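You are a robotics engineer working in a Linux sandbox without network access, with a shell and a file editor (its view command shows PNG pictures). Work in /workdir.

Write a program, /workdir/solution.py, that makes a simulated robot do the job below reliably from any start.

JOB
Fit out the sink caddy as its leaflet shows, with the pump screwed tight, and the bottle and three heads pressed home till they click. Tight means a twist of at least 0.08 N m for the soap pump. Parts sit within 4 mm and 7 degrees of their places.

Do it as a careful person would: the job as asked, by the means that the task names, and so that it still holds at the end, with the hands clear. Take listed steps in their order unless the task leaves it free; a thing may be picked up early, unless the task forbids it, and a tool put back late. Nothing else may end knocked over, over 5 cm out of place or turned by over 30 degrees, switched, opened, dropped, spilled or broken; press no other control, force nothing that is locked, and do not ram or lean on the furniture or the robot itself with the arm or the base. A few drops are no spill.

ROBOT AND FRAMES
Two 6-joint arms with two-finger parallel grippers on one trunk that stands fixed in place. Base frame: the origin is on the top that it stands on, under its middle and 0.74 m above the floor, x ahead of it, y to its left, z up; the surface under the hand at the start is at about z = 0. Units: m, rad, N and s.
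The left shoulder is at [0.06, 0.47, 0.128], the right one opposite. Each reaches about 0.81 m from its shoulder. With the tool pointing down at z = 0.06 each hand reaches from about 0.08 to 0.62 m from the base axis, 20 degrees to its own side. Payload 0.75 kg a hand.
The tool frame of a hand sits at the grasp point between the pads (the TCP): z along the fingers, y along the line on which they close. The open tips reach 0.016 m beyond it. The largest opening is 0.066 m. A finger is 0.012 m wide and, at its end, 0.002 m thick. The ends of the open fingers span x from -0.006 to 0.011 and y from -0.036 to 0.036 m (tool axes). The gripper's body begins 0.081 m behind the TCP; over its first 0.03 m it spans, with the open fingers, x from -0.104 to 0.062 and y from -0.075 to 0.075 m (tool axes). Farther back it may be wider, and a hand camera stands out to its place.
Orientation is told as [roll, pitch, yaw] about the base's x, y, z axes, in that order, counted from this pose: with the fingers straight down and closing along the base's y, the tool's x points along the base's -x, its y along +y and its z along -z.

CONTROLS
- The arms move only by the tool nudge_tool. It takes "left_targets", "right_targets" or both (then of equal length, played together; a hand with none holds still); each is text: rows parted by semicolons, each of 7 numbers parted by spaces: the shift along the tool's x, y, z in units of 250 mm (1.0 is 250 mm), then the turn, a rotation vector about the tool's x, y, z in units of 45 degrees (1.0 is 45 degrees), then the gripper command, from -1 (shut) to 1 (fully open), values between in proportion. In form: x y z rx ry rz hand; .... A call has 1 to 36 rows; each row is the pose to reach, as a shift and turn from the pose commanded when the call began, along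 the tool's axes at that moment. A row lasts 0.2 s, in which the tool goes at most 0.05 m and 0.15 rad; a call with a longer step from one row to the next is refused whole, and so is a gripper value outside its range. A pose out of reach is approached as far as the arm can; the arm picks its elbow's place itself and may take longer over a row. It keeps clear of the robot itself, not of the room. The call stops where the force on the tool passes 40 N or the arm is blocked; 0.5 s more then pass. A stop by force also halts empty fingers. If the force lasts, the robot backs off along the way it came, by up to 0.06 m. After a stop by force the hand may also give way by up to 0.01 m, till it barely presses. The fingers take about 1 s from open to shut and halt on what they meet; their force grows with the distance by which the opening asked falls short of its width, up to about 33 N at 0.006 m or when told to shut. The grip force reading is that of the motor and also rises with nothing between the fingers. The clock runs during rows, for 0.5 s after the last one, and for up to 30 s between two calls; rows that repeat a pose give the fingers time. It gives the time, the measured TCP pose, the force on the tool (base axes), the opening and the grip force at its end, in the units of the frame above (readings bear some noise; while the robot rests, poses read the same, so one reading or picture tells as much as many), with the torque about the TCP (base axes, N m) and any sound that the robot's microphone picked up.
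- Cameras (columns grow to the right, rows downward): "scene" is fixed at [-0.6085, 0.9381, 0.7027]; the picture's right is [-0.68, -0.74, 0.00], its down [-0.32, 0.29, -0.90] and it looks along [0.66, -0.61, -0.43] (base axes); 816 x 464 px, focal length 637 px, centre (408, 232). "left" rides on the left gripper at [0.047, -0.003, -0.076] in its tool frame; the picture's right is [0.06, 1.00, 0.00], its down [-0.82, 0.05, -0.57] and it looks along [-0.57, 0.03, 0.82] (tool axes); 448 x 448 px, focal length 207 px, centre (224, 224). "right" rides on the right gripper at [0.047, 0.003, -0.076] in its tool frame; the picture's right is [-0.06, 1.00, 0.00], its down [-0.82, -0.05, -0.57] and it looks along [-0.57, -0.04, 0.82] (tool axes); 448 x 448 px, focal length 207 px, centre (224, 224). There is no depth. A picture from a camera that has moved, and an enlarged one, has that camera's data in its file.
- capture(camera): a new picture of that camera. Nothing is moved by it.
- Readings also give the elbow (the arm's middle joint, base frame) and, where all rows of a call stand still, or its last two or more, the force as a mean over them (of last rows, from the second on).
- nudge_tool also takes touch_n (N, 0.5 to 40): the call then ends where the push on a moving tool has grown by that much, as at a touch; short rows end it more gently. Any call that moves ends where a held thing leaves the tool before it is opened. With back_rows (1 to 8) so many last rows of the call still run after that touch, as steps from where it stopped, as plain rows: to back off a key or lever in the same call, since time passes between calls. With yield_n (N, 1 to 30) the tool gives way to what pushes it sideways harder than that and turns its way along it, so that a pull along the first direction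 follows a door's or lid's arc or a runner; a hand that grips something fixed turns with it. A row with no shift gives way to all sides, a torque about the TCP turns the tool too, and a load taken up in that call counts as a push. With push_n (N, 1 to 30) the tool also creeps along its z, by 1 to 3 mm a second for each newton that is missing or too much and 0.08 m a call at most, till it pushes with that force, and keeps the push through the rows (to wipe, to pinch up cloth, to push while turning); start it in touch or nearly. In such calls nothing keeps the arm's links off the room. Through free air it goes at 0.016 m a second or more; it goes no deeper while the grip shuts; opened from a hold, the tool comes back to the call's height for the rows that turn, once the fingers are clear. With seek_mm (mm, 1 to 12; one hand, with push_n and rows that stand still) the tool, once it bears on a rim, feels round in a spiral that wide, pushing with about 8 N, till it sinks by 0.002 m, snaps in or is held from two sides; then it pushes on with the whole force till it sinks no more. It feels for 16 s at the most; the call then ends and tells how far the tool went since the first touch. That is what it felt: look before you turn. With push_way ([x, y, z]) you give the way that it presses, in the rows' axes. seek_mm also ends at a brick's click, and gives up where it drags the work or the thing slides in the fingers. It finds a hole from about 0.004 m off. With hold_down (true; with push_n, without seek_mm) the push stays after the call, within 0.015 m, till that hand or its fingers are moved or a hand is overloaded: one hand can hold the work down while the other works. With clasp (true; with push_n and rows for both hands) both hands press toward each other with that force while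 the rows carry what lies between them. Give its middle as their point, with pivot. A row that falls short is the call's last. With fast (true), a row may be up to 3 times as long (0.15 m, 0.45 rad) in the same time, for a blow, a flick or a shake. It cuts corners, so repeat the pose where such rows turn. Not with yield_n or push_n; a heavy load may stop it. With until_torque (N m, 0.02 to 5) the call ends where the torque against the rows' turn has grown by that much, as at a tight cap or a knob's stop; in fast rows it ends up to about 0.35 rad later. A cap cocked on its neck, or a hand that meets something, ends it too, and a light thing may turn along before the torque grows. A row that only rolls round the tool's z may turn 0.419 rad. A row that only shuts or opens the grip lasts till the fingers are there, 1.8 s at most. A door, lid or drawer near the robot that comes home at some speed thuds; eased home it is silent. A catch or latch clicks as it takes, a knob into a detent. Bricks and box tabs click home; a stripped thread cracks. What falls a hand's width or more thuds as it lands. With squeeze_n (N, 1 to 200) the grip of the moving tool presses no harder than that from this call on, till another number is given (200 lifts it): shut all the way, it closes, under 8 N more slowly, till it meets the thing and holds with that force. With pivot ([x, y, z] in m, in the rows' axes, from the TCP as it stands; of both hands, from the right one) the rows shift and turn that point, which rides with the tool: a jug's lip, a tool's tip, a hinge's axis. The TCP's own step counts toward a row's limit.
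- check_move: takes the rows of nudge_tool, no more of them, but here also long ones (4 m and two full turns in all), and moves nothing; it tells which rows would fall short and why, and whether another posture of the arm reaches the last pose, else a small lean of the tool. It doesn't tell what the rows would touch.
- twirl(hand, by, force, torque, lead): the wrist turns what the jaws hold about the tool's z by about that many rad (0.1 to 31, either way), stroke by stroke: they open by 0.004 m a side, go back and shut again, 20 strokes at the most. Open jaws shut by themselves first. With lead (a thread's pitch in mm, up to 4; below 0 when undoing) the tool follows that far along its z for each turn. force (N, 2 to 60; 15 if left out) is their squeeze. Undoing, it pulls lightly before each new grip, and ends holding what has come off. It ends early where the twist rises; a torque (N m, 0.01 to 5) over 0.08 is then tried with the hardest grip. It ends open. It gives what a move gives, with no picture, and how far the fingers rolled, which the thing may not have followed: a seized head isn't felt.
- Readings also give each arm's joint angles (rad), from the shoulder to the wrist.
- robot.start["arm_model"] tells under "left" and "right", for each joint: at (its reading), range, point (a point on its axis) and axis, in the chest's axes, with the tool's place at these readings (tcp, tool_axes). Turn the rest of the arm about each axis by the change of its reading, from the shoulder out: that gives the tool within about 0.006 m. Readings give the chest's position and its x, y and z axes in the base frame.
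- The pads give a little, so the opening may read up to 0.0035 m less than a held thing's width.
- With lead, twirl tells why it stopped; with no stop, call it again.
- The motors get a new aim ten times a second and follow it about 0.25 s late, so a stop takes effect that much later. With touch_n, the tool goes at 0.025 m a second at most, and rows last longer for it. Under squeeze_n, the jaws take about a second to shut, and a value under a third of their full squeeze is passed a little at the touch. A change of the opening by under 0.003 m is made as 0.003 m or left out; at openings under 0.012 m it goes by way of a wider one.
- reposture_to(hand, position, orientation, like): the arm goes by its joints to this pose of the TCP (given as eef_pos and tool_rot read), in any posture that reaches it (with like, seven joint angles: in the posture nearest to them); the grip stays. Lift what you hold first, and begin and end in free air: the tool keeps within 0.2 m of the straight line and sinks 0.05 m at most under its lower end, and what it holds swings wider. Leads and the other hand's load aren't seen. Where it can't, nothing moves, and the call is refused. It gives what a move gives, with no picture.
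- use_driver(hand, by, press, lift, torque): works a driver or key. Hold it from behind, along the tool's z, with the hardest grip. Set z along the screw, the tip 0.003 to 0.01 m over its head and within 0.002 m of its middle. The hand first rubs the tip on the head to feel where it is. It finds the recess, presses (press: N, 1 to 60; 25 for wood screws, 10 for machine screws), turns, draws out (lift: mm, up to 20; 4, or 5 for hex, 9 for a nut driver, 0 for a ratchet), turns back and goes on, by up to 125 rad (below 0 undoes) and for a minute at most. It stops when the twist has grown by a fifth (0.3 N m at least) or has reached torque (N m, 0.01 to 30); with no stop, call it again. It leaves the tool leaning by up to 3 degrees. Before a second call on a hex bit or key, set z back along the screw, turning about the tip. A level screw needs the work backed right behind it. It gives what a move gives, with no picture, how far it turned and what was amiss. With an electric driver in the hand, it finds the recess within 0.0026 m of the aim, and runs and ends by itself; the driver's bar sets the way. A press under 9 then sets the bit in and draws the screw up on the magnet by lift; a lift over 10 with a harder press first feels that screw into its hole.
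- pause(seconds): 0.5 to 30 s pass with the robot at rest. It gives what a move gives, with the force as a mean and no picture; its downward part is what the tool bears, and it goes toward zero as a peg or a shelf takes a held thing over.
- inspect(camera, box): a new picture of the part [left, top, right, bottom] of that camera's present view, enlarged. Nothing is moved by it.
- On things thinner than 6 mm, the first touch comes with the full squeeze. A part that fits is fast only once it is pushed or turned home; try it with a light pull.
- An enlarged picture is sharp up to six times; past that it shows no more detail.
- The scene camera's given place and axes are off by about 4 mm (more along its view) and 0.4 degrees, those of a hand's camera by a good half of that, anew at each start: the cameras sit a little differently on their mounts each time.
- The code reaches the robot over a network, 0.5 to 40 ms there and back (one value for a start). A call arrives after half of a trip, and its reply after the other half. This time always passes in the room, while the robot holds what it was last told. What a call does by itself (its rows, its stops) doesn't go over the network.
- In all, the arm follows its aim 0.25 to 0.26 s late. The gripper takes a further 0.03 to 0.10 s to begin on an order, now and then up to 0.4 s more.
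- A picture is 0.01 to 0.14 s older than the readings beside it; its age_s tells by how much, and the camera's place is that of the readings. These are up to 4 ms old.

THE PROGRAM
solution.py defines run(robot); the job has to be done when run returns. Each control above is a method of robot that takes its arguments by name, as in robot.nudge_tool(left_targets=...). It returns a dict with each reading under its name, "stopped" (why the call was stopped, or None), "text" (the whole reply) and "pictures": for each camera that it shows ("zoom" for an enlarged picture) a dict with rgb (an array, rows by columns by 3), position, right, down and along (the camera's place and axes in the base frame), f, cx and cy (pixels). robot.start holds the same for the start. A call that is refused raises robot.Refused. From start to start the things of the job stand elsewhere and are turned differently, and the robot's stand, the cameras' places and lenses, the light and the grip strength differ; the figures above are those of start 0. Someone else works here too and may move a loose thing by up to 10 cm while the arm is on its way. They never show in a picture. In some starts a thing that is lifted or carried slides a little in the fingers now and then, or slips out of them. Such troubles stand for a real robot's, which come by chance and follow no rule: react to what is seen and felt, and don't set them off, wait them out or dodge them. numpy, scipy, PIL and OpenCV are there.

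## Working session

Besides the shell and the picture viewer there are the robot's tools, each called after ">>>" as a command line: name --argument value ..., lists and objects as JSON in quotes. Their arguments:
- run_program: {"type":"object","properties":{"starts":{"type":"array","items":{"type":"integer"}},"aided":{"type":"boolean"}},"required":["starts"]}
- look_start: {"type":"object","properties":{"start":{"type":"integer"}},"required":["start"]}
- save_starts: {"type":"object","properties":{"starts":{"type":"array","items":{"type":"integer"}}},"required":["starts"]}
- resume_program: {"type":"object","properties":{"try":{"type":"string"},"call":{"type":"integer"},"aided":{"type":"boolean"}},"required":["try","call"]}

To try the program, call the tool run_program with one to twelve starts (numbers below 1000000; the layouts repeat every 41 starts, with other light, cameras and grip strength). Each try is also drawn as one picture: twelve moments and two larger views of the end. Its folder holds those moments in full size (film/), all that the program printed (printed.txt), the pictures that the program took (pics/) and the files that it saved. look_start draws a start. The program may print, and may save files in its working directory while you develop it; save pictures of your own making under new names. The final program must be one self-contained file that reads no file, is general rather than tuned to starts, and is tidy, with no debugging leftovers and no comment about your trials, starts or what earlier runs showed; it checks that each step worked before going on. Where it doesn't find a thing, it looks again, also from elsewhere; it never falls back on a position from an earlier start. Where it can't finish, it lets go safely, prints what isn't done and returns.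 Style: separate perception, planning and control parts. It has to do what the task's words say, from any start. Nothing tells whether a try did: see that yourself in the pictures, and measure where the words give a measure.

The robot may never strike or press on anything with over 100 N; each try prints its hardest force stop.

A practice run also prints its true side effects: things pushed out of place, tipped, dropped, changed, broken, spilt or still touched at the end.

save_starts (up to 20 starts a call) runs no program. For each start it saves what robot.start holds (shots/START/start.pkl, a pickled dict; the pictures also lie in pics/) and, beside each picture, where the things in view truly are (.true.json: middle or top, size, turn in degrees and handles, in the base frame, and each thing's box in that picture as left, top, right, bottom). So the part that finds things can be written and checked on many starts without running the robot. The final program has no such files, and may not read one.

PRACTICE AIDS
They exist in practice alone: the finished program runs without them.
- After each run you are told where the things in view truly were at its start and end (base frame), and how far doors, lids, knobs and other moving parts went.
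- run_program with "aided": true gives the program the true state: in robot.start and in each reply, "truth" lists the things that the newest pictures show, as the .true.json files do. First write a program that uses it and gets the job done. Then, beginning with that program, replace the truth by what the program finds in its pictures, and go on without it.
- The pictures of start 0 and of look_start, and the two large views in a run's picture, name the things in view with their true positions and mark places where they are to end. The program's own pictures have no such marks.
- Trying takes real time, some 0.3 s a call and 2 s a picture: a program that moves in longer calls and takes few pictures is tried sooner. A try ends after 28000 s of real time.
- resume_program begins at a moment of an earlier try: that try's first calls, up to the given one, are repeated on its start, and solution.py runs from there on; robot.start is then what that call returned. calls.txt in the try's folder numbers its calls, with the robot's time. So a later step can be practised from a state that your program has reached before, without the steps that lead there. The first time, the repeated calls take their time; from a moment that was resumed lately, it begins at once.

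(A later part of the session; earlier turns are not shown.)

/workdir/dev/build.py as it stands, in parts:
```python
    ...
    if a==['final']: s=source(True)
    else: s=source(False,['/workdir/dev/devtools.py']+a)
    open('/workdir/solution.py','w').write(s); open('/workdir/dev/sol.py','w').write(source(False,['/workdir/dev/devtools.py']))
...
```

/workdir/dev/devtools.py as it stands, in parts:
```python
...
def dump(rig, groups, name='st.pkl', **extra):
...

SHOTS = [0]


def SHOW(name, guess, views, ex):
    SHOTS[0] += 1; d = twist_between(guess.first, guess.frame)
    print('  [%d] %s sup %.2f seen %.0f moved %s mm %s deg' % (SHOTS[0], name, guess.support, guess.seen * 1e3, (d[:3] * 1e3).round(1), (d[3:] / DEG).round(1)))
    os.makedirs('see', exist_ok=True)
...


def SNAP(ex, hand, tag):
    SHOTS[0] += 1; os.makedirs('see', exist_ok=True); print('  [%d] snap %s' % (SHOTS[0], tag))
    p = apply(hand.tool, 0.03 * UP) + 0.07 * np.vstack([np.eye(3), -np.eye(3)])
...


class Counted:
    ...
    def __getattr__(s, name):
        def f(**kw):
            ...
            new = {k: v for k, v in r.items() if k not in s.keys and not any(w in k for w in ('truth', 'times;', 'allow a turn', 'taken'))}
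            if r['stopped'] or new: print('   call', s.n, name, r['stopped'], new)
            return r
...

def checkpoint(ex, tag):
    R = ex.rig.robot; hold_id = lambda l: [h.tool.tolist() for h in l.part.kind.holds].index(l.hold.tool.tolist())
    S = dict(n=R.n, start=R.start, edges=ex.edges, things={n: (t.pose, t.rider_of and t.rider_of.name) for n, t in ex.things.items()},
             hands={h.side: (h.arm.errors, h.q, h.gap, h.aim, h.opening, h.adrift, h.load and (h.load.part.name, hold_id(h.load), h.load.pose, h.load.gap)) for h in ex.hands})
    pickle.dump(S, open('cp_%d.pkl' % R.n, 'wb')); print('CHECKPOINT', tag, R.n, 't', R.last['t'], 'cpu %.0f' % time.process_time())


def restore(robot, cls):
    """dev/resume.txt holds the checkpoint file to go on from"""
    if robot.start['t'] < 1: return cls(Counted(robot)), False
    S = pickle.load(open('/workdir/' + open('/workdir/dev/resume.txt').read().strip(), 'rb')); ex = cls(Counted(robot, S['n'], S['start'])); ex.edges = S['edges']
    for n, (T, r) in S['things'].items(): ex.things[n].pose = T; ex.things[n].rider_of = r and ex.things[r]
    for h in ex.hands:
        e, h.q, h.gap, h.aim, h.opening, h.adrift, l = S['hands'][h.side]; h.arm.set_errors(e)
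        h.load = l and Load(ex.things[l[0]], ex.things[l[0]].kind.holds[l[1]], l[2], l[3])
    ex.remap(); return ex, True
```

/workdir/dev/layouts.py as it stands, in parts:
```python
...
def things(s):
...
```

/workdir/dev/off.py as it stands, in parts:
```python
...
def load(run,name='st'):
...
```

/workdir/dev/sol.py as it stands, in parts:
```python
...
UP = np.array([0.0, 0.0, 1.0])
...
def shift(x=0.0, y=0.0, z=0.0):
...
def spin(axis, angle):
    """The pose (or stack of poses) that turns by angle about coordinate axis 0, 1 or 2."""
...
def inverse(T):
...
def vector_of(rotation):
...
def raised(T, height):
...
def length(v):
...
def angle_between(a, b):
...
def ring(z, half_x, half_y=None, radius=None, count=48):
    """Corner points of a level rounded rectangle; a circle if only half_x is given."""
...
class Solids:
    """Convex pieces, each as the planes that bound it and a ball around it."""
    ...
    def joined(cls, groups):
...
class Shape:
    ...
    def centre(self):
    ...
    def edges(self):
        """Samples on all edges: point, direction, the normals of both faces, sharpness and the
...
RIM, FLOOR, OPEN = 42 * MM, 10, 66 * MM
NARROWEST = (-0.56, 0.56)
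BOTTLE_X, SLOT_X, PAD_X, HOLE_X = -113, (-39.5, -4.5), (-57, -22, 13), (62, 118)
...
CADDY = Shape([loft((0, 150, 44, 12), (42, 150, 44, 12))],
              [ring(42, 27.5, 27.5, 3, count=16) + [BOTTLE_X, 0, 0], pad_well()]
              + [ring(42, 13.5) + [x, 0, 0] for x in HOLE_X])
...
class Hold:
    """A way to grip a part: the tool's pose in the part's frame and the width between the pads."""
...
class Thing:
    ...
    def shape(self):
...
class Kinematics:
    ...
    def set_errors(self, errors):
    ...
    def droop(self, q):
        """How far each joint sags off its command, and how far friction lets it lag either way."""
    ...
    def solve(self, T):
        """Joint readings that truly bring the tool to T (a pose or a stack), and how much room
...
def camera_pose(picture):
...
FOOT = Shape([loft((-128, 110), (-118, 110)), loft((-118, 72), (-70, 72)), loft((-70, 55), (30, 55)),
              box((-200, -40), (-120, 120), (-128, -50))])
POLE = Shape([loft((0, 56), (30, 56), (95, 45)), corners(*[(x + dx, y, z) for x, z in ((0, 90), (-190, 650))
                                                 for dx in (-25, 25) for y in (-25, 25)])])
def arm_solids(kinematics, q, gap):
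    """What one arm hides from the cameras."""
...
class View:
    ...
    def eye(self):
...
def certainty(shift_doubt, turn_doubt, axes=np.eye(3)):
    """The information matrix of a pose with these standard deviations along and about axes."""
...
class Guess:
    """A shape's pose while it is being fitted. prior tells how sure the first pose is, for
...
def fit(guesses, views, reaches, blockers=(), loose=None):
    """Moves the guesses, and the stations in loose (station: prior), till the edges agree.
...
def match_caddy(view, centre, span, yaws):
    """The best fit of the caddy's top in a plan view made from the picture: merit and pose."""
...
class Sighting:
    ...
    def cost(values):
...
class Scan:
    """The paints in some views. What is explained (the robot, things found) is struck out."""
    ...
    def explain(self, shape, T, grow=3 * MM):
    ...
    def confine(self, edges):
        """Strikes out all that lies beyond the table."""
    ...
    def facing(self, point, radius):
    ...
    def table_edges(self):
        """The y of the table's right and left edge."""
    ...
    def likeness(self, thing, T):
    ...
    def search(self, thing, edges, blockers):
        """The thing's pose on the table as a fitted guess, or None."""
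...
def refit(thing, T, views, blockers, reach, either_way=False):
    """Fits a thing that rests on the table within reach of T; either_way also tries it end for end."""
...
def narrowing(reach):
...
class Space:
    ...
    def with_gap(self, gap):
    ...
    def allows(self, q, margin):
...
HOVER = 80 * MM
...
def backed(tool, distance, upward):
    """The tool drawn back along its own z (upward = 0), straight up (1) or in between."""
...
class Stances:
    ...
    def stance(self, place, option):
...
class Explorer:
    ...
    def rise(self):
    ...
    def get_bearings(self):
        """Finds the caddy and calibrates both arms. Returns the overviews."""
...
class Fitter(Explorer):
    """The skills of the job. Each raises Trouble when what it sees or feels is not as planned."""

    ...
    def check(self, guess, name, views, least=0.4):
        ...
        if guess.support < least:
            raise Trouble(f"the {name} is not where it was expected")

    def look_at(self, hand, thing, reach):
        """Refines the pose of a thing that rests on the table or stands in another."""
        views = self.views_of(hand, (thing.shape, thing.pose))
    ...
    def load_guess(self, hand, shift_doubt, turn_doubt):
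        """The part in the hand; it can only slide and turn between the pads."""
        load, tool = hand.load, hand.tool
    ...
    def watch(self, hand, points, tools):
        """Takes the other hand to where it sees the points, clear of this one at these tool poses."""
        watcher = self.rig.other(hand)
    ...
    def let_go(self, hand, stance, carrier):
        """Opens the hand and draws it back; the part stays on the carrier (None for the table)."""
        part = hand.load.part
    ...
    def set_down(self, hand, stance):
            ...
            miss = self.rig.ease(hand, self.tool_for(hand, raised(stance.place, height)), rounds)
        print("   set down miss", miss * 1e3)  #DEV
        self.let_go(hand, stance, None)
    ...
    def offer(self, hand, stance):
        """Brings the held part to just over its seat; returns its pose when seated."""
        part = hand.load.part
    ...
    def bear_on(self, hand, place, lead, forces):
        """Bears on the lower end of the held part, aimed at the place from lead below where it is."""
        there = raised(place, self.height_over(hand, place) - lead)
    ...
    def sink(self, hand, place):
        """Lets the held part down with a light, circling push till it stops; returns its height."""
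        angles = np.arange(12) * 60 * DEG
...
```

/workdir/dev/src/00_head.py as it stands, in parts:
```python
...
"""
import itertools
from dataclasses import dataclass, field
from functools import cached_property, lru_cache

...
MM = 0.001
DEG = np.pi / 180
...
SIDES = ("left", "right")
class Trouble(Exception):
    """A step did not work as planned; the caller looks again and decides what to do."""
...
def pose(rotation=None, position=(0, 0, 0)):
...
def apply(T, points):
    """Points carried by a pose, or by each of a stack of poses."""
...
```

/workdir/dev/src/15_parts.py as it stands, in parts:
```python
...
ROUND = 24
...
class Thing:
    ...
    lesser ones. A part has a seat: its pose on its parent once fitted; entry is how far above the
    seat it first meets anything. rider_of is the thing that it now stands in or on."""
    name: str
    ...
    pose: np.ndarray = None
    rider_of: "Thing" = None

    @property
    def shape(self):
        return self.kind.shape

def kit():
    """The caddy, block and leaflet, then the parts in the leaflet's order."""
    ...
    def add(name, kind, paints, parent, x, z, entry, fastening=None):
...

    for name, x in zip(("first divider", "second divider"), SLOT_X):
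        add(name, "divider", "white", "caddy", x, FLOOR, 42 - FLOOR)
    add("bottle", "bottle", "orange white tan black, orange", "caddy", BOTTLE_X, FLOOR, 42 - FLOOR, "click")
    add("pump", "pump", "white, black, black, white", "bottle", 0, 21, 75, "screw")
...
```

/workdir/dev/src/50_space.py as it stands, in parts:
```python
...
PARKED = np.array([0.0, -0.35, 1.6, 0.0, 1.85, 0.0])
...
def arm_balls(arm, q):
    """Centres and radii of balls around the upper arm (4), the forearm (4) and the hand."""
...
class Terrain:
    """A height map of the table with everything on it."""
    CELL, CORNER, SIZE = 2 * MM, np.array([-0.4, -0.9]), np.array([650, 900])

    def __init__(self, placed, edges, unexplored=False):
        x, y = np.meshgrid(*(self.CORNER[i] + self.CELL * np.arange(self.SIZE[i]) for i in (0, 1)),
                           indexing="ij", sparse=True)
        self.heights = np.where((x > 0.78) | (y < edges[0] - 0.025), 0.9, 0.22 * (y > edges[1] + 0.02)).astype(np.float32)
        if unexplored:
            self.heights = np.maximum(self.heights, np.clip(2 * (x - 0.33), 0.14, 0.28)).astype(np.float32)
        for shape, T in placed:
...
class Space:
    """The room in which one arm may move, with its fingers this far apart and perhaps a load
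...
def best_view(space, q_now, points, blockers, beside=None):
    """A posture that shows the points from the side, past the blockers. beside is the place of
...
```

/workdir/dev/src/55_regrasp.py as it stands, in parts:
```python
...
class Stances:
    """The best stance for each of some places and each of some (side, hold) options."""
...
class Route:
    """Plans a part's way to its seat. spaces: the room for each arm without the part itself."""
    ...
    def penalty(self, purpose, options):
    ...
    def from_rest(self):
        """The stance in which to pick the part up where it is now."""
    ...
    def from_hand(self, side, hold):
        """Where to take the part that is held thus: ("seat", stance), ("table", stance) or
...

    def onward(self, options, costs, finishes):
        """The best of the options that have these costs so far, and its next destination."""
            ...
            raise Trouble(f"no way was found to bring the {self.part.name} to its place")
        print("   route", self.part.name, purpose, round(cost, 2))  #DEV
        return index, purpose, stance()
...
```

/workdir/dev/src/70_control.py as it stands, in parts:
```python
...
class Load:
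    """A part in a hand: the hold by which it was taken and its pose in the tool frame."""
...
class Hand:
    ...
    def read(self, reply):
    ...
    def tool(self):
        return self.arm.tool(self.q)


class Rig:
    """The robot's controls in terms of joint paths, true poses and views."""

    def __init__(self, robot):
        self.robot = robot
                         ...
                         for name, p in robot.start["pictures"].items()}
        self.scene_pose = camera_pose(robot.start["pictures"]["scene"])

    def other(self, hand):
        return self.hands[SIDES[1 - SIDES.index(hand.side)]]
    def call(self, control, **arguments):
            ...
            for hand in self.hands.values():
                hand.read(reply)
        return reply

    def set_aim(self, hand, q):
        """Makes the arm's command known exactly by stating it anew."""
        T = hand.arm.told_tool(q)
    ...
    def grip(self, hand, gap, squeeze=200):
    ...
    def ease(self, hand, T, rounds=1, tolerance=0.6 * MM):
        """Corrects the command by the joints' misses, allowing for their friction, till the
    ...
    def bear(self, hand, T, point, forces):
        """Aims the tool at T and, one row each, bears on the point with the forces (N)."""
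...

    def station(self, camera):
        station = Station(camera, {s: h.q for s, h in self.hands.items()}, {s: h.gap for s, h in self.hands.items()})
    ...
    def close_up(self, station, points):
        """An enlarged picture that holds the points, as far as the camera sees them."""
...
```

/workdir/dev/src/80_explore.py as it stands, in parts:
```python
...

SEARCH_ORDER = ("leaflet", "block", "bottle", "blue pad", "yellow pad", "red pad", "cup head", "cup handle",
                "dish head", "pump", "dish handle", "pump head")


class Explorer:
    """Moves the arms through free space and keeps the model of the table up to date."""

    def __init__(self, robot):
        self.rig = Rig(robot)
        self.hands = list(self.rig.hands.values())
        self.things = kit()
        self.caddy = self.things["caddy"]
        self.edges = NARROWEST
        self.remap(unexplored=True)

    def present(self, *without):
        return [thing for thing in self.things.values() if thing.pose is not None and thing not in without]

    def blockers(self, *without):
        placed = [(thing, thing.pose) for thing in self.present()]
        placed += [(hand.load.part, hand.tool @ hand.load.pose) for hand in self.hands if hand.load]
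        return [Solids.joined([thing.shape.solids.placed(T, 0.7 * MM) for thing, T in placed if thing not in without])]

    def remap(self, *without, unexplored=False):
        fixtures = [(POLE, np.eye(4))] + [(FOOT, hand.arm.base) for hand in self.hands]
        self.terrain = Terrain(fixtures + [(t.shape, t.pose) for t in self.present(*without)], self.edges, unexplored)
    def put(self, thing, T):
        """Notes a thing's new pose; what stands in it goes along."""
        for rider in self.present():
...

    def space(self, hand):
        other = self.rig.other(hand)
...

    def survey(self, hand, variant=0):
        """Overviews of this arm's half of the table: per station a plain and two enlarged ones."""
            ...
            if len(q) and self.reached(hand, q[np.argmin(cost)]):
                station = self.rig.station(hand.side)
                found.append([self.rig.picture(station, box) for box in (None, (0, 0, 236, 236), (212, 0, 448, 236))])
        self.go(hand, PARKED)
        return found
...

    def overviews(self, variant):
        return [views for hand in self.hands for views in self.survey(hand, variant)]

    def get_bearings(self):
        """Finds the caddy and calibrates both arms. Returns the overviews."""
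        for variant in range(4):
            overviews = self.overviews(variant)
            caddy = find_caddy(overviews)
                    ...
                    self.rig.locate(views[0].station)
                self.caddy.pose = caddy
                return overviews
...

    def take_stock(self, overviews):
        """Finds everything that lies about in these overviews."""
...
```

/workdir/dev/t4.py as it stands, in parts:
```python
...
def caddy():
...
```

View /workdir/dev/m.png

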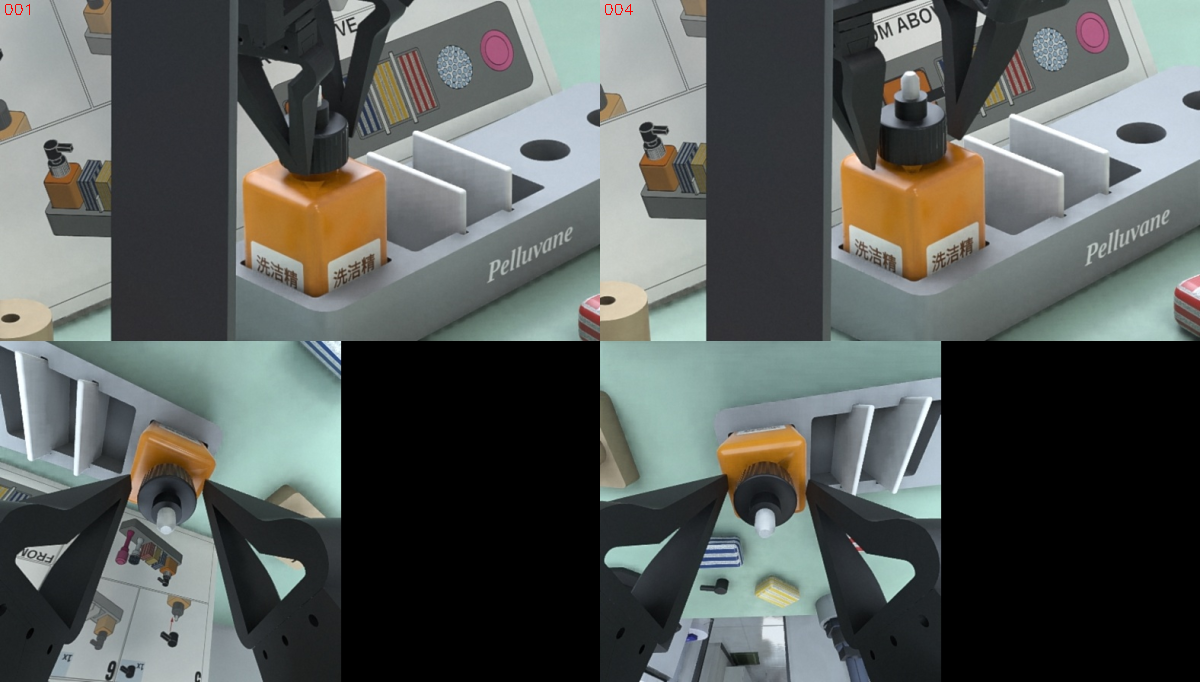

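```bash
cd /workdir
python3 - <<'E'
p='dev/src/70_control.py'; s=open(p).read()
s=s.replace('''        self.scene_pose = camera_pose(robot.start["pictures"]["scene"])
''','''        self.scene_pose = camera_pose(robot.start["pictures"]["scene"])
        self.clicked = False
''')
s=s.replace('''                hand.read(reply)
        return reply
''','''                hand.read(reply)
        for sound in re.findall("snap|click|pop", str(reply.get("heard"))):
            self.clicked = sound != "pop"
        return reply
''')
s=s.replace('''    def station(self, camera):''','''    def twirl(self, hand, **arguments):
        """Turns what is between the fingers; tells whether the twist rose to the torque."""
        reply = self.call("twirl", hand=hand.side, **arguments)
        hand.aim, hand.adrift = hand.q - hand.arm.droop(hand.q)[0], True
        hand.opening = min(2 * hand.gap / OPEN - 1, 1.0)
        return "rose to the torque" in (reply["stopped"] or "")

    def station(self, camera):''')
open(p,'w').write(s)
p='dev/src/00_head.py'; s=open(p).read()
s=s.replace("import itertools\n","import itertools\nimport re\n")
open(p,'w').write(s)
p='dev/src/55_regrasp.py'; s=open(p).read()
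s=s.replace('''        print("   route", self.part.name, purpose, round(cost, 2))  #DEV''','''        LOG("   route", self.part.name, purpose, round(cost, 2))  #DEV''')
open(p,'w').write(s)
p='dev/src/80_explore.py'; s=open(p).read()
s=s.replace('print("','LOG("')
a=s.index('    def take_stock(self')
s=s[:a]+'''    def confirm(self, thing, scan):
        """Whether the scan shows the thing where it was; refines its pose."""
        views, blockers = scan.facing(apply(thing.pose, thing.shape.centre), 0), self.blockers(thing)
        guess = refit(thing, thing.pose, views, blockers, 5 * MM)
        LOG("   confirm", thing.name, round(guess.support, 2), round(guess.seen, 2))  #DEV
        if guess.support > 0.6:
            self.put(thing, guess.pose)
        return guess.support > 0.6

    def follow_caddy(self, scan, overviews):
        """Finds the caddy anew, near where it was."""
        last = self.caddy.pose
        yaws = np.arctan2(last[1, 0], last[0, 0]) + np.arange(-12, 13) * 4 * DEG
        matches = [match_caddy(views[0], last[:2, 3], (0.13, 0.13), yaws) for views in overviews]
        for merit, near in sorted(matches, key=lambda match: -match[0])[:5]:
            if merit > 0.05:
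                self.put(self.caddy, near)
                if self.confirm(self.caddy, scan):
                    return
        self.put(self.caddy, last)
        raise Trouble("the caddy was not found again")

    def take_stock(self, overviews):
        """Confirms what was known and searches for the rest. Returns what was not found."""
        scan = Scan([view for group in overviews for view in group[1:]])
        if self.edges is NARROWEST:
            self.edges = scan.table_edges()
        scan.confine(self.edges)
        if not self.confirm(self.caddy, scan):
            self.follow_caddy(scan, overviews)
        held = [hand.load.part for hand in self.hands if hand.load]
        wanted = [self.things[name] for name in SEARCH_ORDER if self.things[name] not in held]
        earlier = {thing: thing.pose for thing in self.present()}
        lost = [thing for thing in wanted if thing.pose is None or not (thing.fitted or self.confirm(thing, scan))]
        for thing in lost:
            thing.pose = None
        for thing in self.present():
            scan.explain(thing.shape, thing.pose)
        for thing in lost:
            self.seek(thing, scan, earlier)
        self.remap()
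        return [thing for thing in lost if thing.pose is None]

    def seek(self, thing, scan, earlier):
        """Looks for a thing in the packing block, if it came in it, and on the table."""
        block, guess = self.things["block"], None
        if thing.packed is not None and thing.rider_of is block and block.pose is not None:
            thing.pose = block.pose @ thing.packed
            if not self.confirm(thing, scan):
                thing.pose = None
        if thing.pose is None:
            guess = scan.search(thing, self.edges, self.blockers(thing))
        if guess:
            thing.pose, thing.rider_of = guess.pose, None
        LOG("   seek", thing.name, None if thing.pose is None else apply(thing.pose, thing.shape.centre) * 1e3)  #DEV
        if thing.pose is not None:
            scan.explain(thing.shape, thing.pose)

    def look_around(self, overviews=None):
        """Takes stock, from other viewpoints too if something is missing."""
        for _ in range(3):
            overviews = (overviews or []) + ([] if overviews and not _ else self.overviews())
            if not self.take_stock(overviews):
                return
'''
s=s.replace('''"dish head", "pump", "dish handle", "pump head")''','''"dish head", "pump", "first divider", "second divider", "dish handle", "pump head")''')
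open(p,'w').write(s)
E
```

```text
(no output)
```

```bash
cd /workdir; python3 - <<'E'
p='dev/src/15_parts.py'; s=open(p).read()
s=s.replace('''    rider_of: "Thing" = None

''','''    rider_of: "Thing" = None
    packed: np.ndarray = None
    fitted: bool = False

''')
s=s.replace('''seat it first meets anything. rider_of is the thing that it now stands in or on."""''','''seat it first meets anything. rider_of is the thing that it now stands in or on, and packed its
    pose in the packing block for as long as it is there."""''')
s=s.replace('''    for name, x in zip(("first divider", "second divider"), SLOT_X):
        add(name, "divider", "white", "caddy", x, FLOOR, 42 - FLOOR)
''','''    for name, x, packed in zip(("first divider", "second divider"), SLOT_X, (0, -45)):
        add(name, "divider", "white", "caddy", x, FLOOR, 42 - FLOOR)
        things[name].packed = shift(packed * MM, 0, 4 * MM)
''')
open(p,'w').write(s)
E
cat > dev/src/45_world.py <<'E'


# ======================================================================================
# Perception: the model of the table
# ======================================================================================

SEARCH_ORDER = ("leaflet", "block", "first divider", "second divider", "bottle", "blue pad", "yellow pad",
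                "red pad", "cup head", "cup handle", "dish head", "pump", "dish handle", "pump head")


def levelled(T):
    return shift(*T[:2, 3]) @ spin(2, np.arctan2(T[1, 0], T[0, 0]))


def fit_rider(thing, T, views, blockers, reach):
    """Fits a thing that stands loosely in another."""
    guess = Guess(thing.shape, T, certainty(reach / 3, (2 * DEG, 2 * DEG, 2 * DEG)), thing.shape.centre * [1, 1, 0.3])
    fit([guess], views, narrowing(reach), blockers)
    return guess


class World:
    """Where the table ends and where each thing is; a thing in a hand or lost has no pose."""

    def __init__(self):
        self.things = kit()
        self.caddy, self.block = self.things["caddy"], self.things["block"]
        self.parts = [thing for thing in self.things.values() if thing.parent]
        self.edges = None

    def present(self, *without):
        return [thing for thing in self.things.values() if thing.pose is not None and thing not in without]

    def solids(self, *without):
        placed = [thing.shape.solids.placed(thing.pose, 0.7 * MM) for thing in self.present(*without)]
        return [Solids.joined(placed)] if placed else []

    def put(self, thing, T):
        """Notes a thing's new pose; what stands in it goes along."""
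        for rider in self.present():
            if rider.rider_of is thing and thing.pose is not None:
                self.put(rider, T @ inverse(thing.pose) @ rider.pose)
        thing.pose = T

    def seat_of(self, part):
        """The part's pose when fitted: on its parent, and turned as the caddy is."""
        seat = part.parent.pose @ part.seat
        ahead = (inverse(seat) @ self.caddy.pose)[:2, 0]
        return seat @ spin(2, np.arctan2(ahead[1], ahead[0]))

    def misfit(self, part):
        """How far the part is off its seat: upward, sideways and in angle."""
        offs = inverse(self.seat_of(part)) @ part.pose @ part.kind.symmetries
        off = offs[np.argmax(np.trace(offs, axis1=1, axis2=2))]
        away = apply(off, part.shape.centre) - part.shape.centre
        angle = angle_between(off[:3, 2], UP) if part.kind.turns == ROUND else length(vector_of(off[:3, :3]))
        return away[2], length(away[:2]), angle

    def refine(self, thing, views, blockers, reach):
        """A guess of the thing's pose near the known one."""
        return (fit_rider if thing.rider_of else refit)(thing, thing.pose, views, blockers, reach)

    def find_over_seat(self, part, views, blockers):
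        """The best guess of a part that stands anywhere between its seat and its entry."""
        sunk = part.pose[2, 3] - self.seat_of(part)[2, 3] * (part.pose[2, 2] > 0) - (part.pose[2, 2] < 0) * (
            self.seat_of(part)[2, 3] + 2 * part.shape.centre[2])
        best = fit_rider(part, part.pose, views, blockers, 5 * MM)
        for height in np.arange(0, part.entry + 4 * MM, 7 * MM):
            if best.support < 0.8:
                guess = fit_rider(part, raised(part.pose, height - sunk), views, blockers, 7 * MM)
                best = max(best, guess, key=lambda guess: guess.support)
        return best

    def confirm(self, thing, scan):
        """Whether the scan shows the thing about where it was; refines its pose."""
        views, blockers = scan.facing(apply(thing.pose, thing.shape.centre), 0), self.solids(thing)
        if thing.parent and thing.rider_of is thing.parent:
            guess = self.find_over_seat(thing, views, blockers)
        else:
            guess = self.refine(thing, views, blockers, 5 * MM)
        there = guess.support > 0.6 or guess.support > 0.45 and scan.likeness(thing, guess.pose) > 0.5
        LOG("   confirm", thing.name, round(guess.support, 2), round(guess.seen, 2), round(scan.likeness(thing, guess.pose), 2))  #DEV
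        if there:
            self.put(thing, guess.pose)
        return there

    def follow_caddy(self, scan, overviews):
        """Finds the caddy anew, near where it was."""
        last = self.caddy.pose
        yaws = np.arctan2(last[1, 0], last[0, 0]) + np.arange(-12, 13) * 4 * DEG
        matches = [match_caddy(views[0], last[:2, 3], (0.13, 0.13), yaws) for views in overviews]
        for merit, near in sorted(matches, key=lambda match: -match[0])[:5]:
            if merit > 0.05:
                self.put(self.caddy, near)
                if self.confirm(self.caddy, scan):
                    return
        self.put(self.caddy, last)
        raise Trouble("the caddy was not found again")

    def seek(self, thing, scan):
        """Looks for a thing in the packing block, if it came in it, and on the table."""
        thing.rider_of = None
        if thing.packed is not None and self.block.pose is not None:
            thing.pose, thing.rider_of = self.block.pose @ thing.packed, self.block
            if not self.confirm(thing, scan):
                thing.pose = thing.rider_of = None
        if thing.pose is None:
            guess = scan.search(thing, self.edges, self.solids())
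            thing.pose = guess.pose if guess else None
        if thing.pose is not None:
            scan.explain(thing.shape, thing.pose)
        LOG("   seek", thing.name, None if thing.pose is None else apply(thing.pose, thing.shape.centre) * 1e3)  #DEV

    def take_stock(self, overviews, held):
        """Confirms what was known and searches for the rest. Returns what was not found."""
        scan = Scan([view for group in overviews for view in group[1:]])
        self.edges = self.edges or scan.table_edges()
        scan.confine(self.edges)
        if not self.confirm(self.caddy, scan):
            self.follow_caddy(scan, overviews)
        loose = [thing for thing in map(self.things.get, SEARCH_ORDER) if not thing.fitted and thing not in held]
        lost = [thing for thing in loose if thing.pose is None or not self.confirm(thing, scan)]
        for thing in lost:
            thing.pose = None
        for thing in self.present():
            scan.explain(thing.shape, thing.pose)
        for thing in lost:
            self.seek(thing, scan)
        return [thing for thing in lost if thing.pose is None]
E
python3 - <<'E'
p='/workdir/dev/src/80_explore.py'; s=open(p).read()
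a=s.index('SEARCH_ORDER'); b=s.index('    def space(self, hand)')
s=s[:a]+'''class Explorer:
    """Moves the arms through free space and keeps the model of the table up to date."""

    def __init__(self, robot):
        self.rig, self.world = Rig(robot), World()
        self.hands = list(self.rig.hands.values())
        self.surveys = 0
        self.remap()

    def loads(self, *without):
        return [hand.load.part.shape.solids.placed(hand.tool @ hand.load.pose, 0.7 * MM)
                for hand in self.hands if hand.load and hand.load.part not in without]

    def blockers(self, *without):
        return self.world.solids(*without) + self.loads(*without)

    def remap(self, *without):
        placed = [(POLE, np.eye(4))] + [(FOOT, hand.arm.base) for hand in self.hands]
        self.terrain = Terrain(placed + [(t.shape, t.pose) for t in self.world.present(*without)], self.world.edges)

'''+s[b:]
s=s.replace("def survey(self, hand, variant=0):","def survey(self, hand, variant):")
s=s.replace('''                station = self.rig.station(hand.side)
                found.append(''','''                station = self.rig.station(hand.side)
                station.robot = Solids.joined([station.robot, *self.loads()])
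                found.append(''')
s=s.replace('''    def overviews(self, variant):
        return [views for hand in self.hands for views in self.survey(hand, variant)]
''','''    def overviews(self):
        """Overviews of the whole table, from other viewpoints each time."""
        self.surveys += 1
        return [views for hand in self.hands for views in self.survey(hand, self.surveys - 1)]
''')
s=s.replace('''        for variant in range(4):
            overviews = self.overviews(variant)''','''        for _ in range(4):
            overviews = self.overviews()''')
s=s.replace('LOG("calibration", variant, ','LOG("calibration", ').replace("self.caddy.pose = caddy","self.world.caddy.pose = caddy")
a=s.index('    def confirm(self')
s=s[:a]+'''    def take_stock(self, overviews):
        """Updates the model from these overviews, and from further ones if something is missing."""
        held = [hand.load.part for hand in self.hands if hand.load]
        for _ in range(2):
            missing = self.world.take_stock(overviews, held)
            dump(self.rig, overviews, "st%d.pkl" % self.surveys, caddy=self.world.caddy.pose)  #DEV
            self.remap()
            if not missing or _:
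                return
            overviews = overviews + self.overviews()
'''
open(p,'w').write(s)
p='/workdir/dev/src/50_space.py'; s=open(p).read()
s=s.replace('''    """A height map of the table with everything on it."""''','''    """A height map of the table with everything on it. Without edges the table is unexplored."""''')
s=s.replace('''    def __init__(self, placed, edges, unexplored=False):
''','''    def __init__(self, placed, edges):
        right, left = edges or NARROWEST
''').replace("(y < edges[0] - 0.025), 0.9, 0.22 * (y > edges[1] + 0.02))","(y < right - 0.025), 0.9, 0.22 * (y > left + 0.02))").replace("        if unexplored:\n","        if edges is None:\n")
open(p,'w').write(s)
E
cat > dev/src/85_skills.py <<'E'


# ======================================================================================
# Control: picking up, setting down and fitting
# ======================================================================================

CIRCLING = np.array([[0.5 * np.cos(k * 60 * DEG), 0.5 * np.sin(k * 60 * DEG), -1] for k in range(12)] + [-UP] * 2)


class Stuck(Trouble):
    """A part does not go in, although everything is where it was thought to be."""


class Fitter(Explorer):
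    """The skills of the job. Each raises Trouble when what it sees or feels is not as planned."""

    def view_of(self, hand, shape, T):
        outline = apply(T, shape.centre + 1.15 * (shape.points - shape.centre))
        return [self.rig.close_up(self.rig.station(hand.side), outline)]

    def check(self, guess, name, views):
        SHOW(name, guess, views, self)  #DEV
        if guess.support < 0.55:
            raise Trouble(f"the {name} is not where it was expected")

    def look_at(self, hand, thing, reach):
        """Refines the pose of a thing that rests on the table or stands in another."""
        views = self.view_of(hand, thing.shape, thing.pose)
        guess = self.world.refine(thing, views, self.blockers(thing), reach)
        self.check(guess, thing.name, views)
        self.world.put(thing, guess.pose)

    def load_guess(self, hand, shift_doubt, turn_doubt, slide=0.0, turn=0.0):
        """The part in the hand; it can only slide and turn between the pads."""
        load, tool = hand.load, hand.tool
        prior = certainty((shift_doubt, 0.5 * MM, shift_doubt), (1.5 * DEG, turn_doubt, 1.5 * DEG), tool[:3, :3])
        T = raised(tool, -slide) @ shift(z=10 * MM) @ spin(1, turn) @ shift(z=-10 * MM) @ load.pose
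        return Guess(load.part.shape, T, prior, apply(inverse(load.pose), 10 * MM * UP))

    def look_at_load(self, hand):
        """Checks that the part is still in the hand and finds how it sits there."""
        part = hand.load.part
        if not hand.holds():
            raise Trouble(f"the {part.name} has slipped out of the fingers")
        views, best = self.view_of(hand, part.shape, hand.tool @ hand.load.pose), None
        for slide, turn in itertools.product((0, 7 * MM, 14 * MM), np.array([0, -12, 12, -25, 25]) * DEG):
            if best is None or best.support < 0.75:
                guess = self.load_guess(hand, 2 * MM, 4 * DEG, slide, turn)
                fit([guess], views, narrowing(6 * MM), self.blockers(part))
                best = guess if best is None or guess.support > best.support + 0.05 else best
        self.check(best, part.name + " in the hand", views)
        hand.load.pose = inverse(hand.tool) @ best.pose

    def close_in(self, hand, part, stance):
        """Takes the open fingers from the hover to both sides of the part."""
        self.rig.slide(hand, backed(part.pose @ stance.hold.tool, 30 * MM, stance.upward))
        self.look_at(hand, part, 3 * MM)
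        self.rig.grip(hand, stance.hold.gap)
        self.ease_in(hand, part.pose @ stance.hold.tool, stance.upward)

    def ease_in(self, hand, tool, upward):
        for distance, rounds in ((18 * MM, 2), (4 * MM, 1), (0, 3)):
            miss = self.rig.ease(hand, backed(tool, distance, upward), rounds, 1 * MM)
        LOG("   eased in", miss * 1e3, hand.force)  #DEV
        if length(miss) > 5 * MM:
            raise Trouble("the fingers met something on their way in")

    def grasp(self, hand, part, hold, T):
        """Shuts the fingers on the part that stands at T."""
        self.rig.grip(hand, 0, part.kind.squeeze)
        LOG("   grasp gap", hand.gap)  #DEV
        if not 0.8 * hold.width - 2 * MM < hand.gap < hold.width + 2 * MM:
            raise Trouble(f"the fingers did not get hold of the {part.name}")
        held = inverse(hand.tool) @ T
        held[1, 3] -= apply(held, apply(hold.tool, 10 * MM * UP))[1]
        hand.load = Load(part, hold, held, hand.gap)

    def approach(self, part, stance):
        """Brings a hand's open fingers to both sides of a part; returns the hand."""
        hand = self.rig.hands[stance.side]
        self.go(self.rig.other(hand), PARKED)
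        part.pose = stance.place
        self.remap()
        self.go_to(hand, backed(stance.tool, HOVER, stance.upward))
        if part.rider_of is self.world.block:
            self.look_at(hand, part.rider_of, 6 * MM)
        self.look_at(hand, part, 6 * MM)
        self.close_in(hand, part, stance)
        return hand

    def take(self, part, stance):
        hand = self.approach(part, stance)
        self.grasp(hand, part, stance.hold, part.pose)
        part.pose = part.rider_of = part.packed = None
        self.remap()
        return hand

    def pick(self, part, stance):
        lift = self.lift_for(part)
        hand = self.take(part, stance)
        self.rig.slide(hand, raised(hand.tool, lift))
        self.look_at_load(hand)

    def lift_for(self, part):
        return 25 * MM + (part.entry if part.rider_of is part.parent else 20 * MM * bool(part.rider_of))

    def tool_for(self, hand, place):
        return place @ inverse(hand.load.pose)

    def let_go(self, hand, stance, carrier):
        """Opens the hand and draws it back; the part stays on the carrier (None for the table)."""
        part = hand.load.part
        part.pose, part.rider_of = hand.tool @ hand.load.pose, carrier
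        self.withdraw(hand, stance)

    def withdraw(self, hand, stance):
        hand.load = None
        self.rig.grip(hand, stance.hold.gap)
        self.rig.slide(hand, backed(hand.tool, HOVER, stance.upward))
        self.rig.grip(hand, OPEN)
        self.remap()

    def set_down(self, hand, stance):
        part = hand.load.part
        self.go_to(hand, self.tool_for(hand, raised(stance.place, 25 * MM)))
        self.look_at_load(hand)
        for height, rounds in ((6 * MM, 1), (2 * MM, 2), (-1.5 * MM, 1)):
            miss = self.rig.ease(hand, self.tool_for(hand, raised(stance.place, height)), rounds)
        LOG("   set down miss", miss * 1e3, hand.force)  #DEV
        self.let_go(hand, stance, None)
        part.pose = stance.place
        self.look_at(hand, part, 6 * MM)

    def hand_over(self, giver, giving, taking):
        part, taker = giver.load.part, self.rig.other(giver)
        self.go(taker, PARKED)
        self.go_to(giver, self.tool_for(giver, giving.place))
        self.look_at_load(giver)
        T = giver.tool @ giver.load.pose
        self.go_to(taker, backed(T @ taking.hold.tool, 2 * HOVER, 0))
        for distance, reach in ((HOVER, 5 * MM), (30 * MM, 3 * MM)):
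            self.rig.slide(taker, backed(T @ taking.hold.tool, distance, 0))
            views = self.view_of(taker, part.shape, T)
            guess = Guess(part.shape, T, certainty(reach / 2, 1.5 * DEG))
            fit([guess], views, narrowing(reach), self.blockers(part))
            self.check(guess, part.name + " in the other hand", views)
            T = guess.pose
        self.rig.grip(taker, taking.hold.gap)
        self.ease_in(taker, T @ taking.hold.tool, 0)
        self.grasp(taker, part, taking.hold, T)
        self.withdraw(giver, giving)
        self.rig.slide(giver, backed(giver.tool, HOVER / 2, 0))
        self.look_at_load(taker)
        self.go(giver, PARKED)

    def watch(self, hand, points, tools):
        """Takes the other hand to where it sees the points, clear of this one at these tool poses."""
        watcher = self.rig.other(hand)
        centres, radii = arm_balls(hand.arm, np.vstack([hand.q, hand.arm.solve(np.array(tools))[0]]))
        space = Space(watcher.arm, self.terrain, (centres.reshape(-1, 3), np.tile(radii, len(centres)) + 0.025))
        blockers = Solids.joined([POLE.solids, arm_solids(hand.arm, hand.q, hand.gap), *self.blockers()])
        self.go(watcher, best_view(space, watcher.q, points, blockers, (hand.tool @ hand.arm.mount)[:3, 3]))

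    def site_views(self, hand, part, T):
        """Both hand cameras' views of the caddy and of the part, which is about at T."""
        site = np.vstack([apply(place, part.shape.points) for place in (T, self.world.seat_of(part))])
        targets = np.vstack([site + 12 * MM, site - 12 * MM]), apply(self.world.caddy.pose, CADDY.points * 1.1)
        stations = [self.rig.station(h.side) for h in (hand, self.rig.other(hand))]
        return [self.rig.close_up(station, points) for station in stations for points in targets]

    def fit_site(self, views, part, guess, reach):
        """Fits the part's guess, its parent and the caddy at once, as the first camera's arm reckons them."""
        parent, caddy = part.parent, self.world.caddy
        guesses = {caddy: Guess(CADDY, caddy.pose, certainty((reach, reach, 0.7 * MM), (0.15 * DEG, 0.15 * DEG, 7 * reach)))}
        if parent is not caddy:
            guesses[parent] = Guess(parent.shape, parent.pose, certainty((reach / 2, reach / 2, 1 * MM), 2 * DEG))
        guesses[part] = guess
        fit(list(guesses.values()), views, narrowing(reach), self.blockers(*guesses),
            {views[-1].station: certainty(1 * MM, 0.15 * DEG)})
        for thing, fitted in guesses.items():
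            self.check(fitted, thing.name, views)
        self.world.put(caddy, levelled(guesses[caddy].pose))
        if parent is not caddy:
            self.world.put(parent, guesses[parent].pose)

    def offer(self, hand, stance):
        """Brings the held part to just over its seat; returns its pose when seated."""
        part = hand.load.part
        variant = inverse(self.world.seat_of(part)) @ stance.place
        self.go_to(hand, self.tool_for(hand, raised(stance.place, part.entry + 15 * MM)))
        self.look_at_load(hand)
        rim = apply(self.world.seat_of(part), ring(part.entry + 6 * MM, 0.03, count=12))
        self.watch(hand, rim, [stance.tool, backed(stance.tool, HOVER, stance.upward)])
        guess = self.load_guess(hand, 1.5 * MM, 3 * DEG)
        self.fit_site(self.site_views(hand, part, guess.pose), part, guess, 5 * MM)
        hand.load.pose = inverse(hand.tool) @ guess.pose
        return self.world.seat_of(part) @ variant

    def height_over(self, hand, place):
        return (hand.tool @ hand.load.pose)[2, 3] - place[2, 3]

    def bear_on(self, hand, place, lead, forces):
        """Bears on the lower end of the held part, aimed at the place from lead below where it is."""
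        shape, there = hand.load.part.shape, raised(place, self.height_over(hand, place) - lead)
        end = apply(there, shape.centre * UP) - shape.centre * UP
        self.rig.bear(hand, self.tool_for(hand, there), end, forces)
        LOG("   bear", round(-forces[-1][2], 1), ((hand.tool @ hand.load.pose)[:3, 3] - place[:3, 3]) * 1e3, hand.force, hand.gap)  #DEV

    def sink(self, hand, place):
        """Lets the held part down with a light, circling push till it stops; returns its height."""
        height, stalls = self.height_over(hand, place), 0
        while stalls < (4 if height > 3 * MM else 1) and height > -4 * MM:
            if not stalls and 20 * MM < height < hand.load.part.entry - 5 * MM:
                self.bear_on(hand, place, min(height - 18 * MM, 7 * MM), 3 * CIRCLING[-8:])
            else:
                self.bear_on(hand, place, 2 * MM, (3 + 1.5 * stalls) * CIRCLING)
            stalls = stalls + 1 if self.height_over(hand, place) > height - 0.8 * MM else 0
            height = self.height_over(hand, place)
        return height

    def press(self, hand, place):
        """Pushes the held part home, harder and harder, till it clicks."""
        force = 12
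        while not self.rig.clicked and force < 70 and hand.force[2] < 33 and self.height_over(hand, place) > -4 * MM:
            self.bear_on(hand, place, 0, np.array([-force * UP] * 4))
            force += 5

    def push_home(self, hand, place):
        """Takes the held part, which has entered or is about to, to its seat."""
        part = hand.load.part
        self.rig.clicked = False
        if self.sink(hand, place) > 8 * MM:
            self.rig.slide(hand, self.tool_for(hand, raised(place, part.entry + 15 * MM)), 0.04)
            raise Stuck(f"the {part.name} does not go in")
        if part.fastening == "click":
            self.press(hand, place)
        self.bear_on(hand, place, 0, np.array([-UP] * 3))
        SNAP(self, hand, "down")  #DEV

    def insert(self, hand, stance):
        part = hand.load.part
        place = self.offer(hand, stance)
        for height, rounds in ((8 * MM, 1), (4 * MM, 5), (0, 1), (-3 * MM, 1)):
            self.rig.ease(hand, self.tool_for(hand, raised(place, part.entry + height)), rounds)
            LOG("   at", round(height * 1e3, 1), ((hand.tool @ hand.load.pose)[:3, 3] - place[:3, 3]) * 1e3, hand.force)  #DEV
        self.push_home(hand, place)
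        self.let_go(hand, stance, part.parent)

    def screw(self, part, stance):
        """Turns the part down its thread till it is tight."""
        hand = self.approach(part, stance)
        tight = any(self.rig.twirl(hand, by=5.0, force=20, torque=0.15, lead=1.5) for _ in range(5))
        self.withdraw(hand, stance)
        return hand, tight

    def verify(self, hand, part):
        """Looks at a part in or on its parent; returns how far it is off its seat."""
        views = self.site_views(hand, part, part.pose)
        guess = self.world.find_over_seat(part, views, self.blockers(part))
        guess = Guess(part.shape, guess.pose, certainty(2 * MM, 3 * DEG))
        self.fit_site(views, part, guess, 5 * MM)
        self.world.put(part, guess.pose)
        self.remap()
        LOG("   misfit", np.array(self.world.misfit(part)) / [MM, MM, DEG])  #DEV
        return self.world.misfit(part)
E
python3 - <<'E'
p='/workdir/dev/src/70_control.py'; s=open(p).read()
s=s.replace('''        return self.arm.tool(self.q)

''','''        return self.arm.tool(self.q)

    def holds(self):
        """Whether the fingers still stand about as they did when they took their load."""
        return self.load is not None and self.gap > 0.6 * self.load.gap

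''')
open(p,'w').write(s)
E
```

```text
(no output)
```

```bash
cd /workdir; python3 - <<'E'
p='/workdir/dev/src/45_world.py'; s=open(p).read()
a=s.index("        sunk = part.pose"); b=s.index("        best = fit_rider(part, part.pose")
s=s[:a]+"        sunk = self.misfit(part)[0]\n"+s[b:]
open(p,'w').write(s)
p='/workdir/dev/src/55_regrasp.py'; s=open(p).read()
s=s.replace('''    def onward(self, options''','''    def for_turning(self):
        """A stance from straight above from which the hand can turn the seated part all round."""
        hold = min(self.kind.holds, key=lambda hold: hold.tool[2, 2])
        hold = Hold(shift(z=3 * MM) @ hold.tool, hold.width)
        place = shift(*self.part.pose[:2, 3], self.seat[2, 3] + 5 * MM)
        stances = Stances(self.spaces, [(side, hold) for side in SIDES], [place], self.kind.symmetries, 0.0, 0.0)
        costs = stances.cost[0] + self.penalty("turn", stances.options)
        for k, side in enumerate(SIDES):
            space = self.spaces[side].with_gap(OPEN)
            costs[k] += 5 * np.mean(~space.allows(space.arm.solve(place @ self.kind.symmetries @ hold.tool)[0], 2 * MM))
        LOG("   turning", costs)  #DEV
        if not np.isfinite(costs.min()):
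            raise Trouble(f"no hand can reach the {self.part.name} from above")
        return stances.stance(0, np.argmin(costs))

    def in_place(self):
        """The stance in which to take hold again of the part that stands in its parent."""
        stances = Stances(self.spaces, self.options, [self.part.pose], self.kind.symmetries, 0.0, 0.8)
        costs = stances.cost[0] + self.penalty("seat", self.options)
        if not np.isfinite(costs.min()):
            raise Trouble(f"no hand can take hold of the {self.part.name} again")
        return stances.stance(0, np.argmin(costs))

    def onward(self, options''')
open(p,'w').write(s)
p='/workdir/dev/src/85_skills.py'; s=open(p).read()
s=s.replace('''            self.bear_on(hand, place, 0, np.array([-force * UP] * 4))
            force += 5
''','''            try:
                self.bear_on(hand, place, 0, np.array([-force * UP] * 4))
            except Trouble:
                return
            force += 5
''')
open(p,'w').write(s)
p='/workdir/dev/devtools.py'; s=open(p).read()
s=s.replace("    print('  [%d] %s sup","    LOG('  [%d] %s sup").replace("print('  [%d] snap","LOG('  [%d] snap").replace("print('   call'","LOG('   call'").replace("print('CHECKPOINT'","LOG('CHECKPOINT'")
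s=s.replace("SHOTS = [0]\n","SHOTS = [0]\n\n\ndef LOG(*a):\n    with open('log.txt', 'a') as f: print(*a, file=f)\n")
a=s.index("def checkpoint(")
s=s[:a]+'''def checkpoint(ex, tag):
    R = ex.rig.robot; W = ex.world
    S = dict(n=R.n, start=R.start, edges=W.edges, surveys=ex.surveys, things={n: (t.pose, t.rider_of and t.rider_of.name, t.packed, t.fitted) for n, t in W.things.items()},
             hands={h.side: (h.arm.errors, h.q, h.gap, h.aim, h.opening, h.adrift, h.load and (h.load.part.name, (h.load.hold.tool, h.load.hold.width), h.load.pose, h.load.gap)) for h in ex.hands})
    pickle.dump(S, open('cp_%d.pkl' % R.n, 'wb')); LOG('CHECKPOINT', tag, R.n, 't', R.last['t'], 'cpu %.0f' % time.process_time())


def restore(robot, cls):
    """dev/resume.txt holds the checkpoint file to go on from"""
    if robot.start['t'] < 1: return cls(Counted(robot)), False
    S = pickle.load(open('/workdir/' + open('/workdir/dev/resume.txt').read().strip(), 'rb')); ex = cls(Counted(robot, S['n'], S['start'])); load_state(ex, S); return ex, True


def load_state(ex, S):
    W = ex.world; W.edges = S['edges']; ex.surveys = S.get('surveys', 1)
    for n, (T, r, *more) in S['things'].items():
        t = W.things[n]; t.pose = T; t.rider_of = r and W.things[r]
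        if more: t.packed, t.fitted = more
        else: t.fitted = bool(t.parent) and t.rider_of is t.parent
    for h in ex.hands:
        e, h.q, h.gap, h.aim, h.opening, h.adrift, l = S['hands'][h.side]; h.arm.set_errors(e)
        h.load = l and Load(W.things[l[0]], next((k for k in W.things[l[0]].kind.holds if np.allclose(k.tool, l[1][0])), Hold(*l[1])), l[2], l[3])
    ex.remap()


def run(robot):
    cv2.setNumThreads(1); job, resumed = restore(robot, Job)
    if resumed: job.prepare = lambda: None
    job.work()
    LOG('END', job.rig.robot.n, job.rig.robot.last['t'], 'cpu %.0f' % time.process_time())
'''
open(p,'w').write(s)
E
cat > dev/src/90_job.py <<'E'


# ======================================================================================
# The job
# ======================================================================================

ATTEMPTS = 10


class Job(Fitter):
    """Takes the parts in the leaflet's order, checks each and copes with what goes wrong."""

    def __init__(self, robot):
        super().__init__(robot)
        self.shunned, self.step = {}, None

    def route(self, part):
        self.remap(part)
        spaces = {hand.side: Space(hand.arm, self.terrain, arm_balls(self.rig.other(hand).arm, PARKED))
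                  for hand in self.hands}
        route = Route(spaces, part, self.world.seat_of(part), self.shunned)
        self.remap()
        return route

    def attempt(self, purpose, stance):
        """Notes the step that is being tried, so that another is preferred if it fails."""
        self.step = (purpose, stance.side, stance.hold)
        LOG("  ", purpose, stance.side, "lean", round(np.degrees(np.arccos(min(1, -stance.tool[2, 2])))), "up", stance.upward, "cost", round(stance.cost, 2), stance.tool[:3, 3] * 1e3)  #DEV
        return stance

    def bring(self, part):
        """Takes the part, by as many changes of grip as it needs, into its seat. Returns the hand."""
        for _ in range(8):
            hand = next((hand for hand in self.hands if hand.load), None)
            if hand is None:
                self.pick(part, self.attempt("pick", self.route(part).from_rest()))
                checkpoint(self, "picked")  #DEV
                continue
            purpose, stance = self.route(part).from_hand(hand.side, hand.load.hold)
            if purpose == "seat":
                self.insert(hand, self.attempt(purpose, stance))
                return hand
            if purpose == "table":
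                self.set_down(hand, self.attempt(purpose, stance))
            else:
                self.hand_over(hand, self.attempt(purpose, stance[0]), stance[1])
        raise Trouble(f"the {part.name} did not get to its place")

    def settle(self, part):
        """Takes hold of a part that stands in its parent and pushes it home. Returns the hand."""
        stance = self.attempt("seat", self.route(part).in_place())
        seats = self.world.seat_of(part) @ part.kind.symmetries
        place = seats[np.argmax(np.trace(inverse(stance.place) @ seats, axis1=1, axis2=2))]
        hand = self.take(part, stance)
        self.push_home(hand, place)
        self.let_go(hand, stance, part.parent)
        return hand

    def fit_part(self, part):
        """One try at fitting a part; it counts as fitted once it is seen to sit right."""
        if part.pose is None and not any(hand.load for hand in self.hands):
            raise Trouble(f"the {part.name} was not found")
        hand = self.settle(part) if part.rider_of is part.parent else self.bring(part)
        fast = self.rig.clicked or part.fastening is None
        checkpoint(self, "released")  #DEV
        height, aside, angle = self.verify(hand, part)
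        if part.fastening == "screw" and height < 9 * MM:
            hand, fast = self.screw(part, self.attempt("turn", self.route(part).for_turning()))
            height, aside, angle = self.verify(hand, part)
        part.fitted = fast and abs(height) < 2 * MM and aside < 3.2 * MM and angle < 5.5 * DEG

    def retreat(self):
        """Lets go of all that is not safely held and takes both hands out of the way."""
        for hand in self.hands:
            if not hand.holds():
                hand.load = None
                self.rig.grip(hand, min(hand.gap + 10 * MM, OPEN))
        for hand in sorted(self.hands, key=lambda hand: -hand.tool[2, 3]):
            with suppress(Trouble):
                self.rig.slide(hand, raised(hand.tool, np.clip(0.17 - hand.tool[2, 3], 0.02, 0.08)), 0.05)
            self.go(hand, PARKED)
            if not hand.load:
                self.rig.grip(hand, OPEN)

    def prepare(self):
        self.rise()
        self.take_stock(self.get_bearings())

    def finish(self, part):
        self.shunned, lost_track = {}, False
        for _ in range(ATTEMPTS):
            self.step = None
            try:
                if lost_track:
                    self.retreat()
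                    self.take_stock(self.overviews())
                    lost_track = False
                checkpoint(self, part.name)  #DEV
                self.fit_part(part)
                if part.fitted:
                    return
                raise Stuck(f"the {part.name} does not sit right yet")
            except Trouble as trouble:
                print(f"Trying again: {trouble}.")
                LOG("TROUBLE", self.rig.robot.n, trouble)  #DEV
                lost_track = not isinstance(trouble, Stuck)
                self.shunned[self.step] = self.shunned.get(self.step, 0.0) + 0.5
        raise Trouble(f"the {part.name} could not be fitted")

    def work(self):
        try:
            self.prepare()
            for part in self.world.parts:
                if not part.fitted:
                    self.finish(part)
        except Trouble as trouble:
            print(f"Giving up: {trouble}.")
        with suppress(Trouble):
            self.retreat()
        undone = [part.name for part in self.world.parts if not part.fitted]
        print("Not done: " + ", ".join(undone) + "." if undone else "All parts are fitted.")


def run(robot):
    cv2.setNumThreads(1)
    Job(robot).work()
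E
sed -i 's/^from dataclasses import dataclass, field/from contextlib import suppress\nfrom dataclasses import dataclass/' dev/src/00_head.py
sed -i 's/^ATTEMPTS = 10/ATTEMPTS = 10\nATTEMPTS = 3  #DEV/' dev/src/90_job.py
python3 - <<'E'
import pickle,sys
S=pickle.load(open('/workdir/runs/025_start0/cp_288.pkl','rb'))
S['things']={n:(T,r,None,n in('first divider','second divider','bottle')) for n,(T,r) in S['things'].items()}
pickle.dump(S,open('/workdir/runs/025_start0/cp_288b.pkl','wb'))
E
echo runs/025_start0/cp_288b.pkl > dev/resume.txt; python3 dev/build.py
```

```text
2434 lines
```

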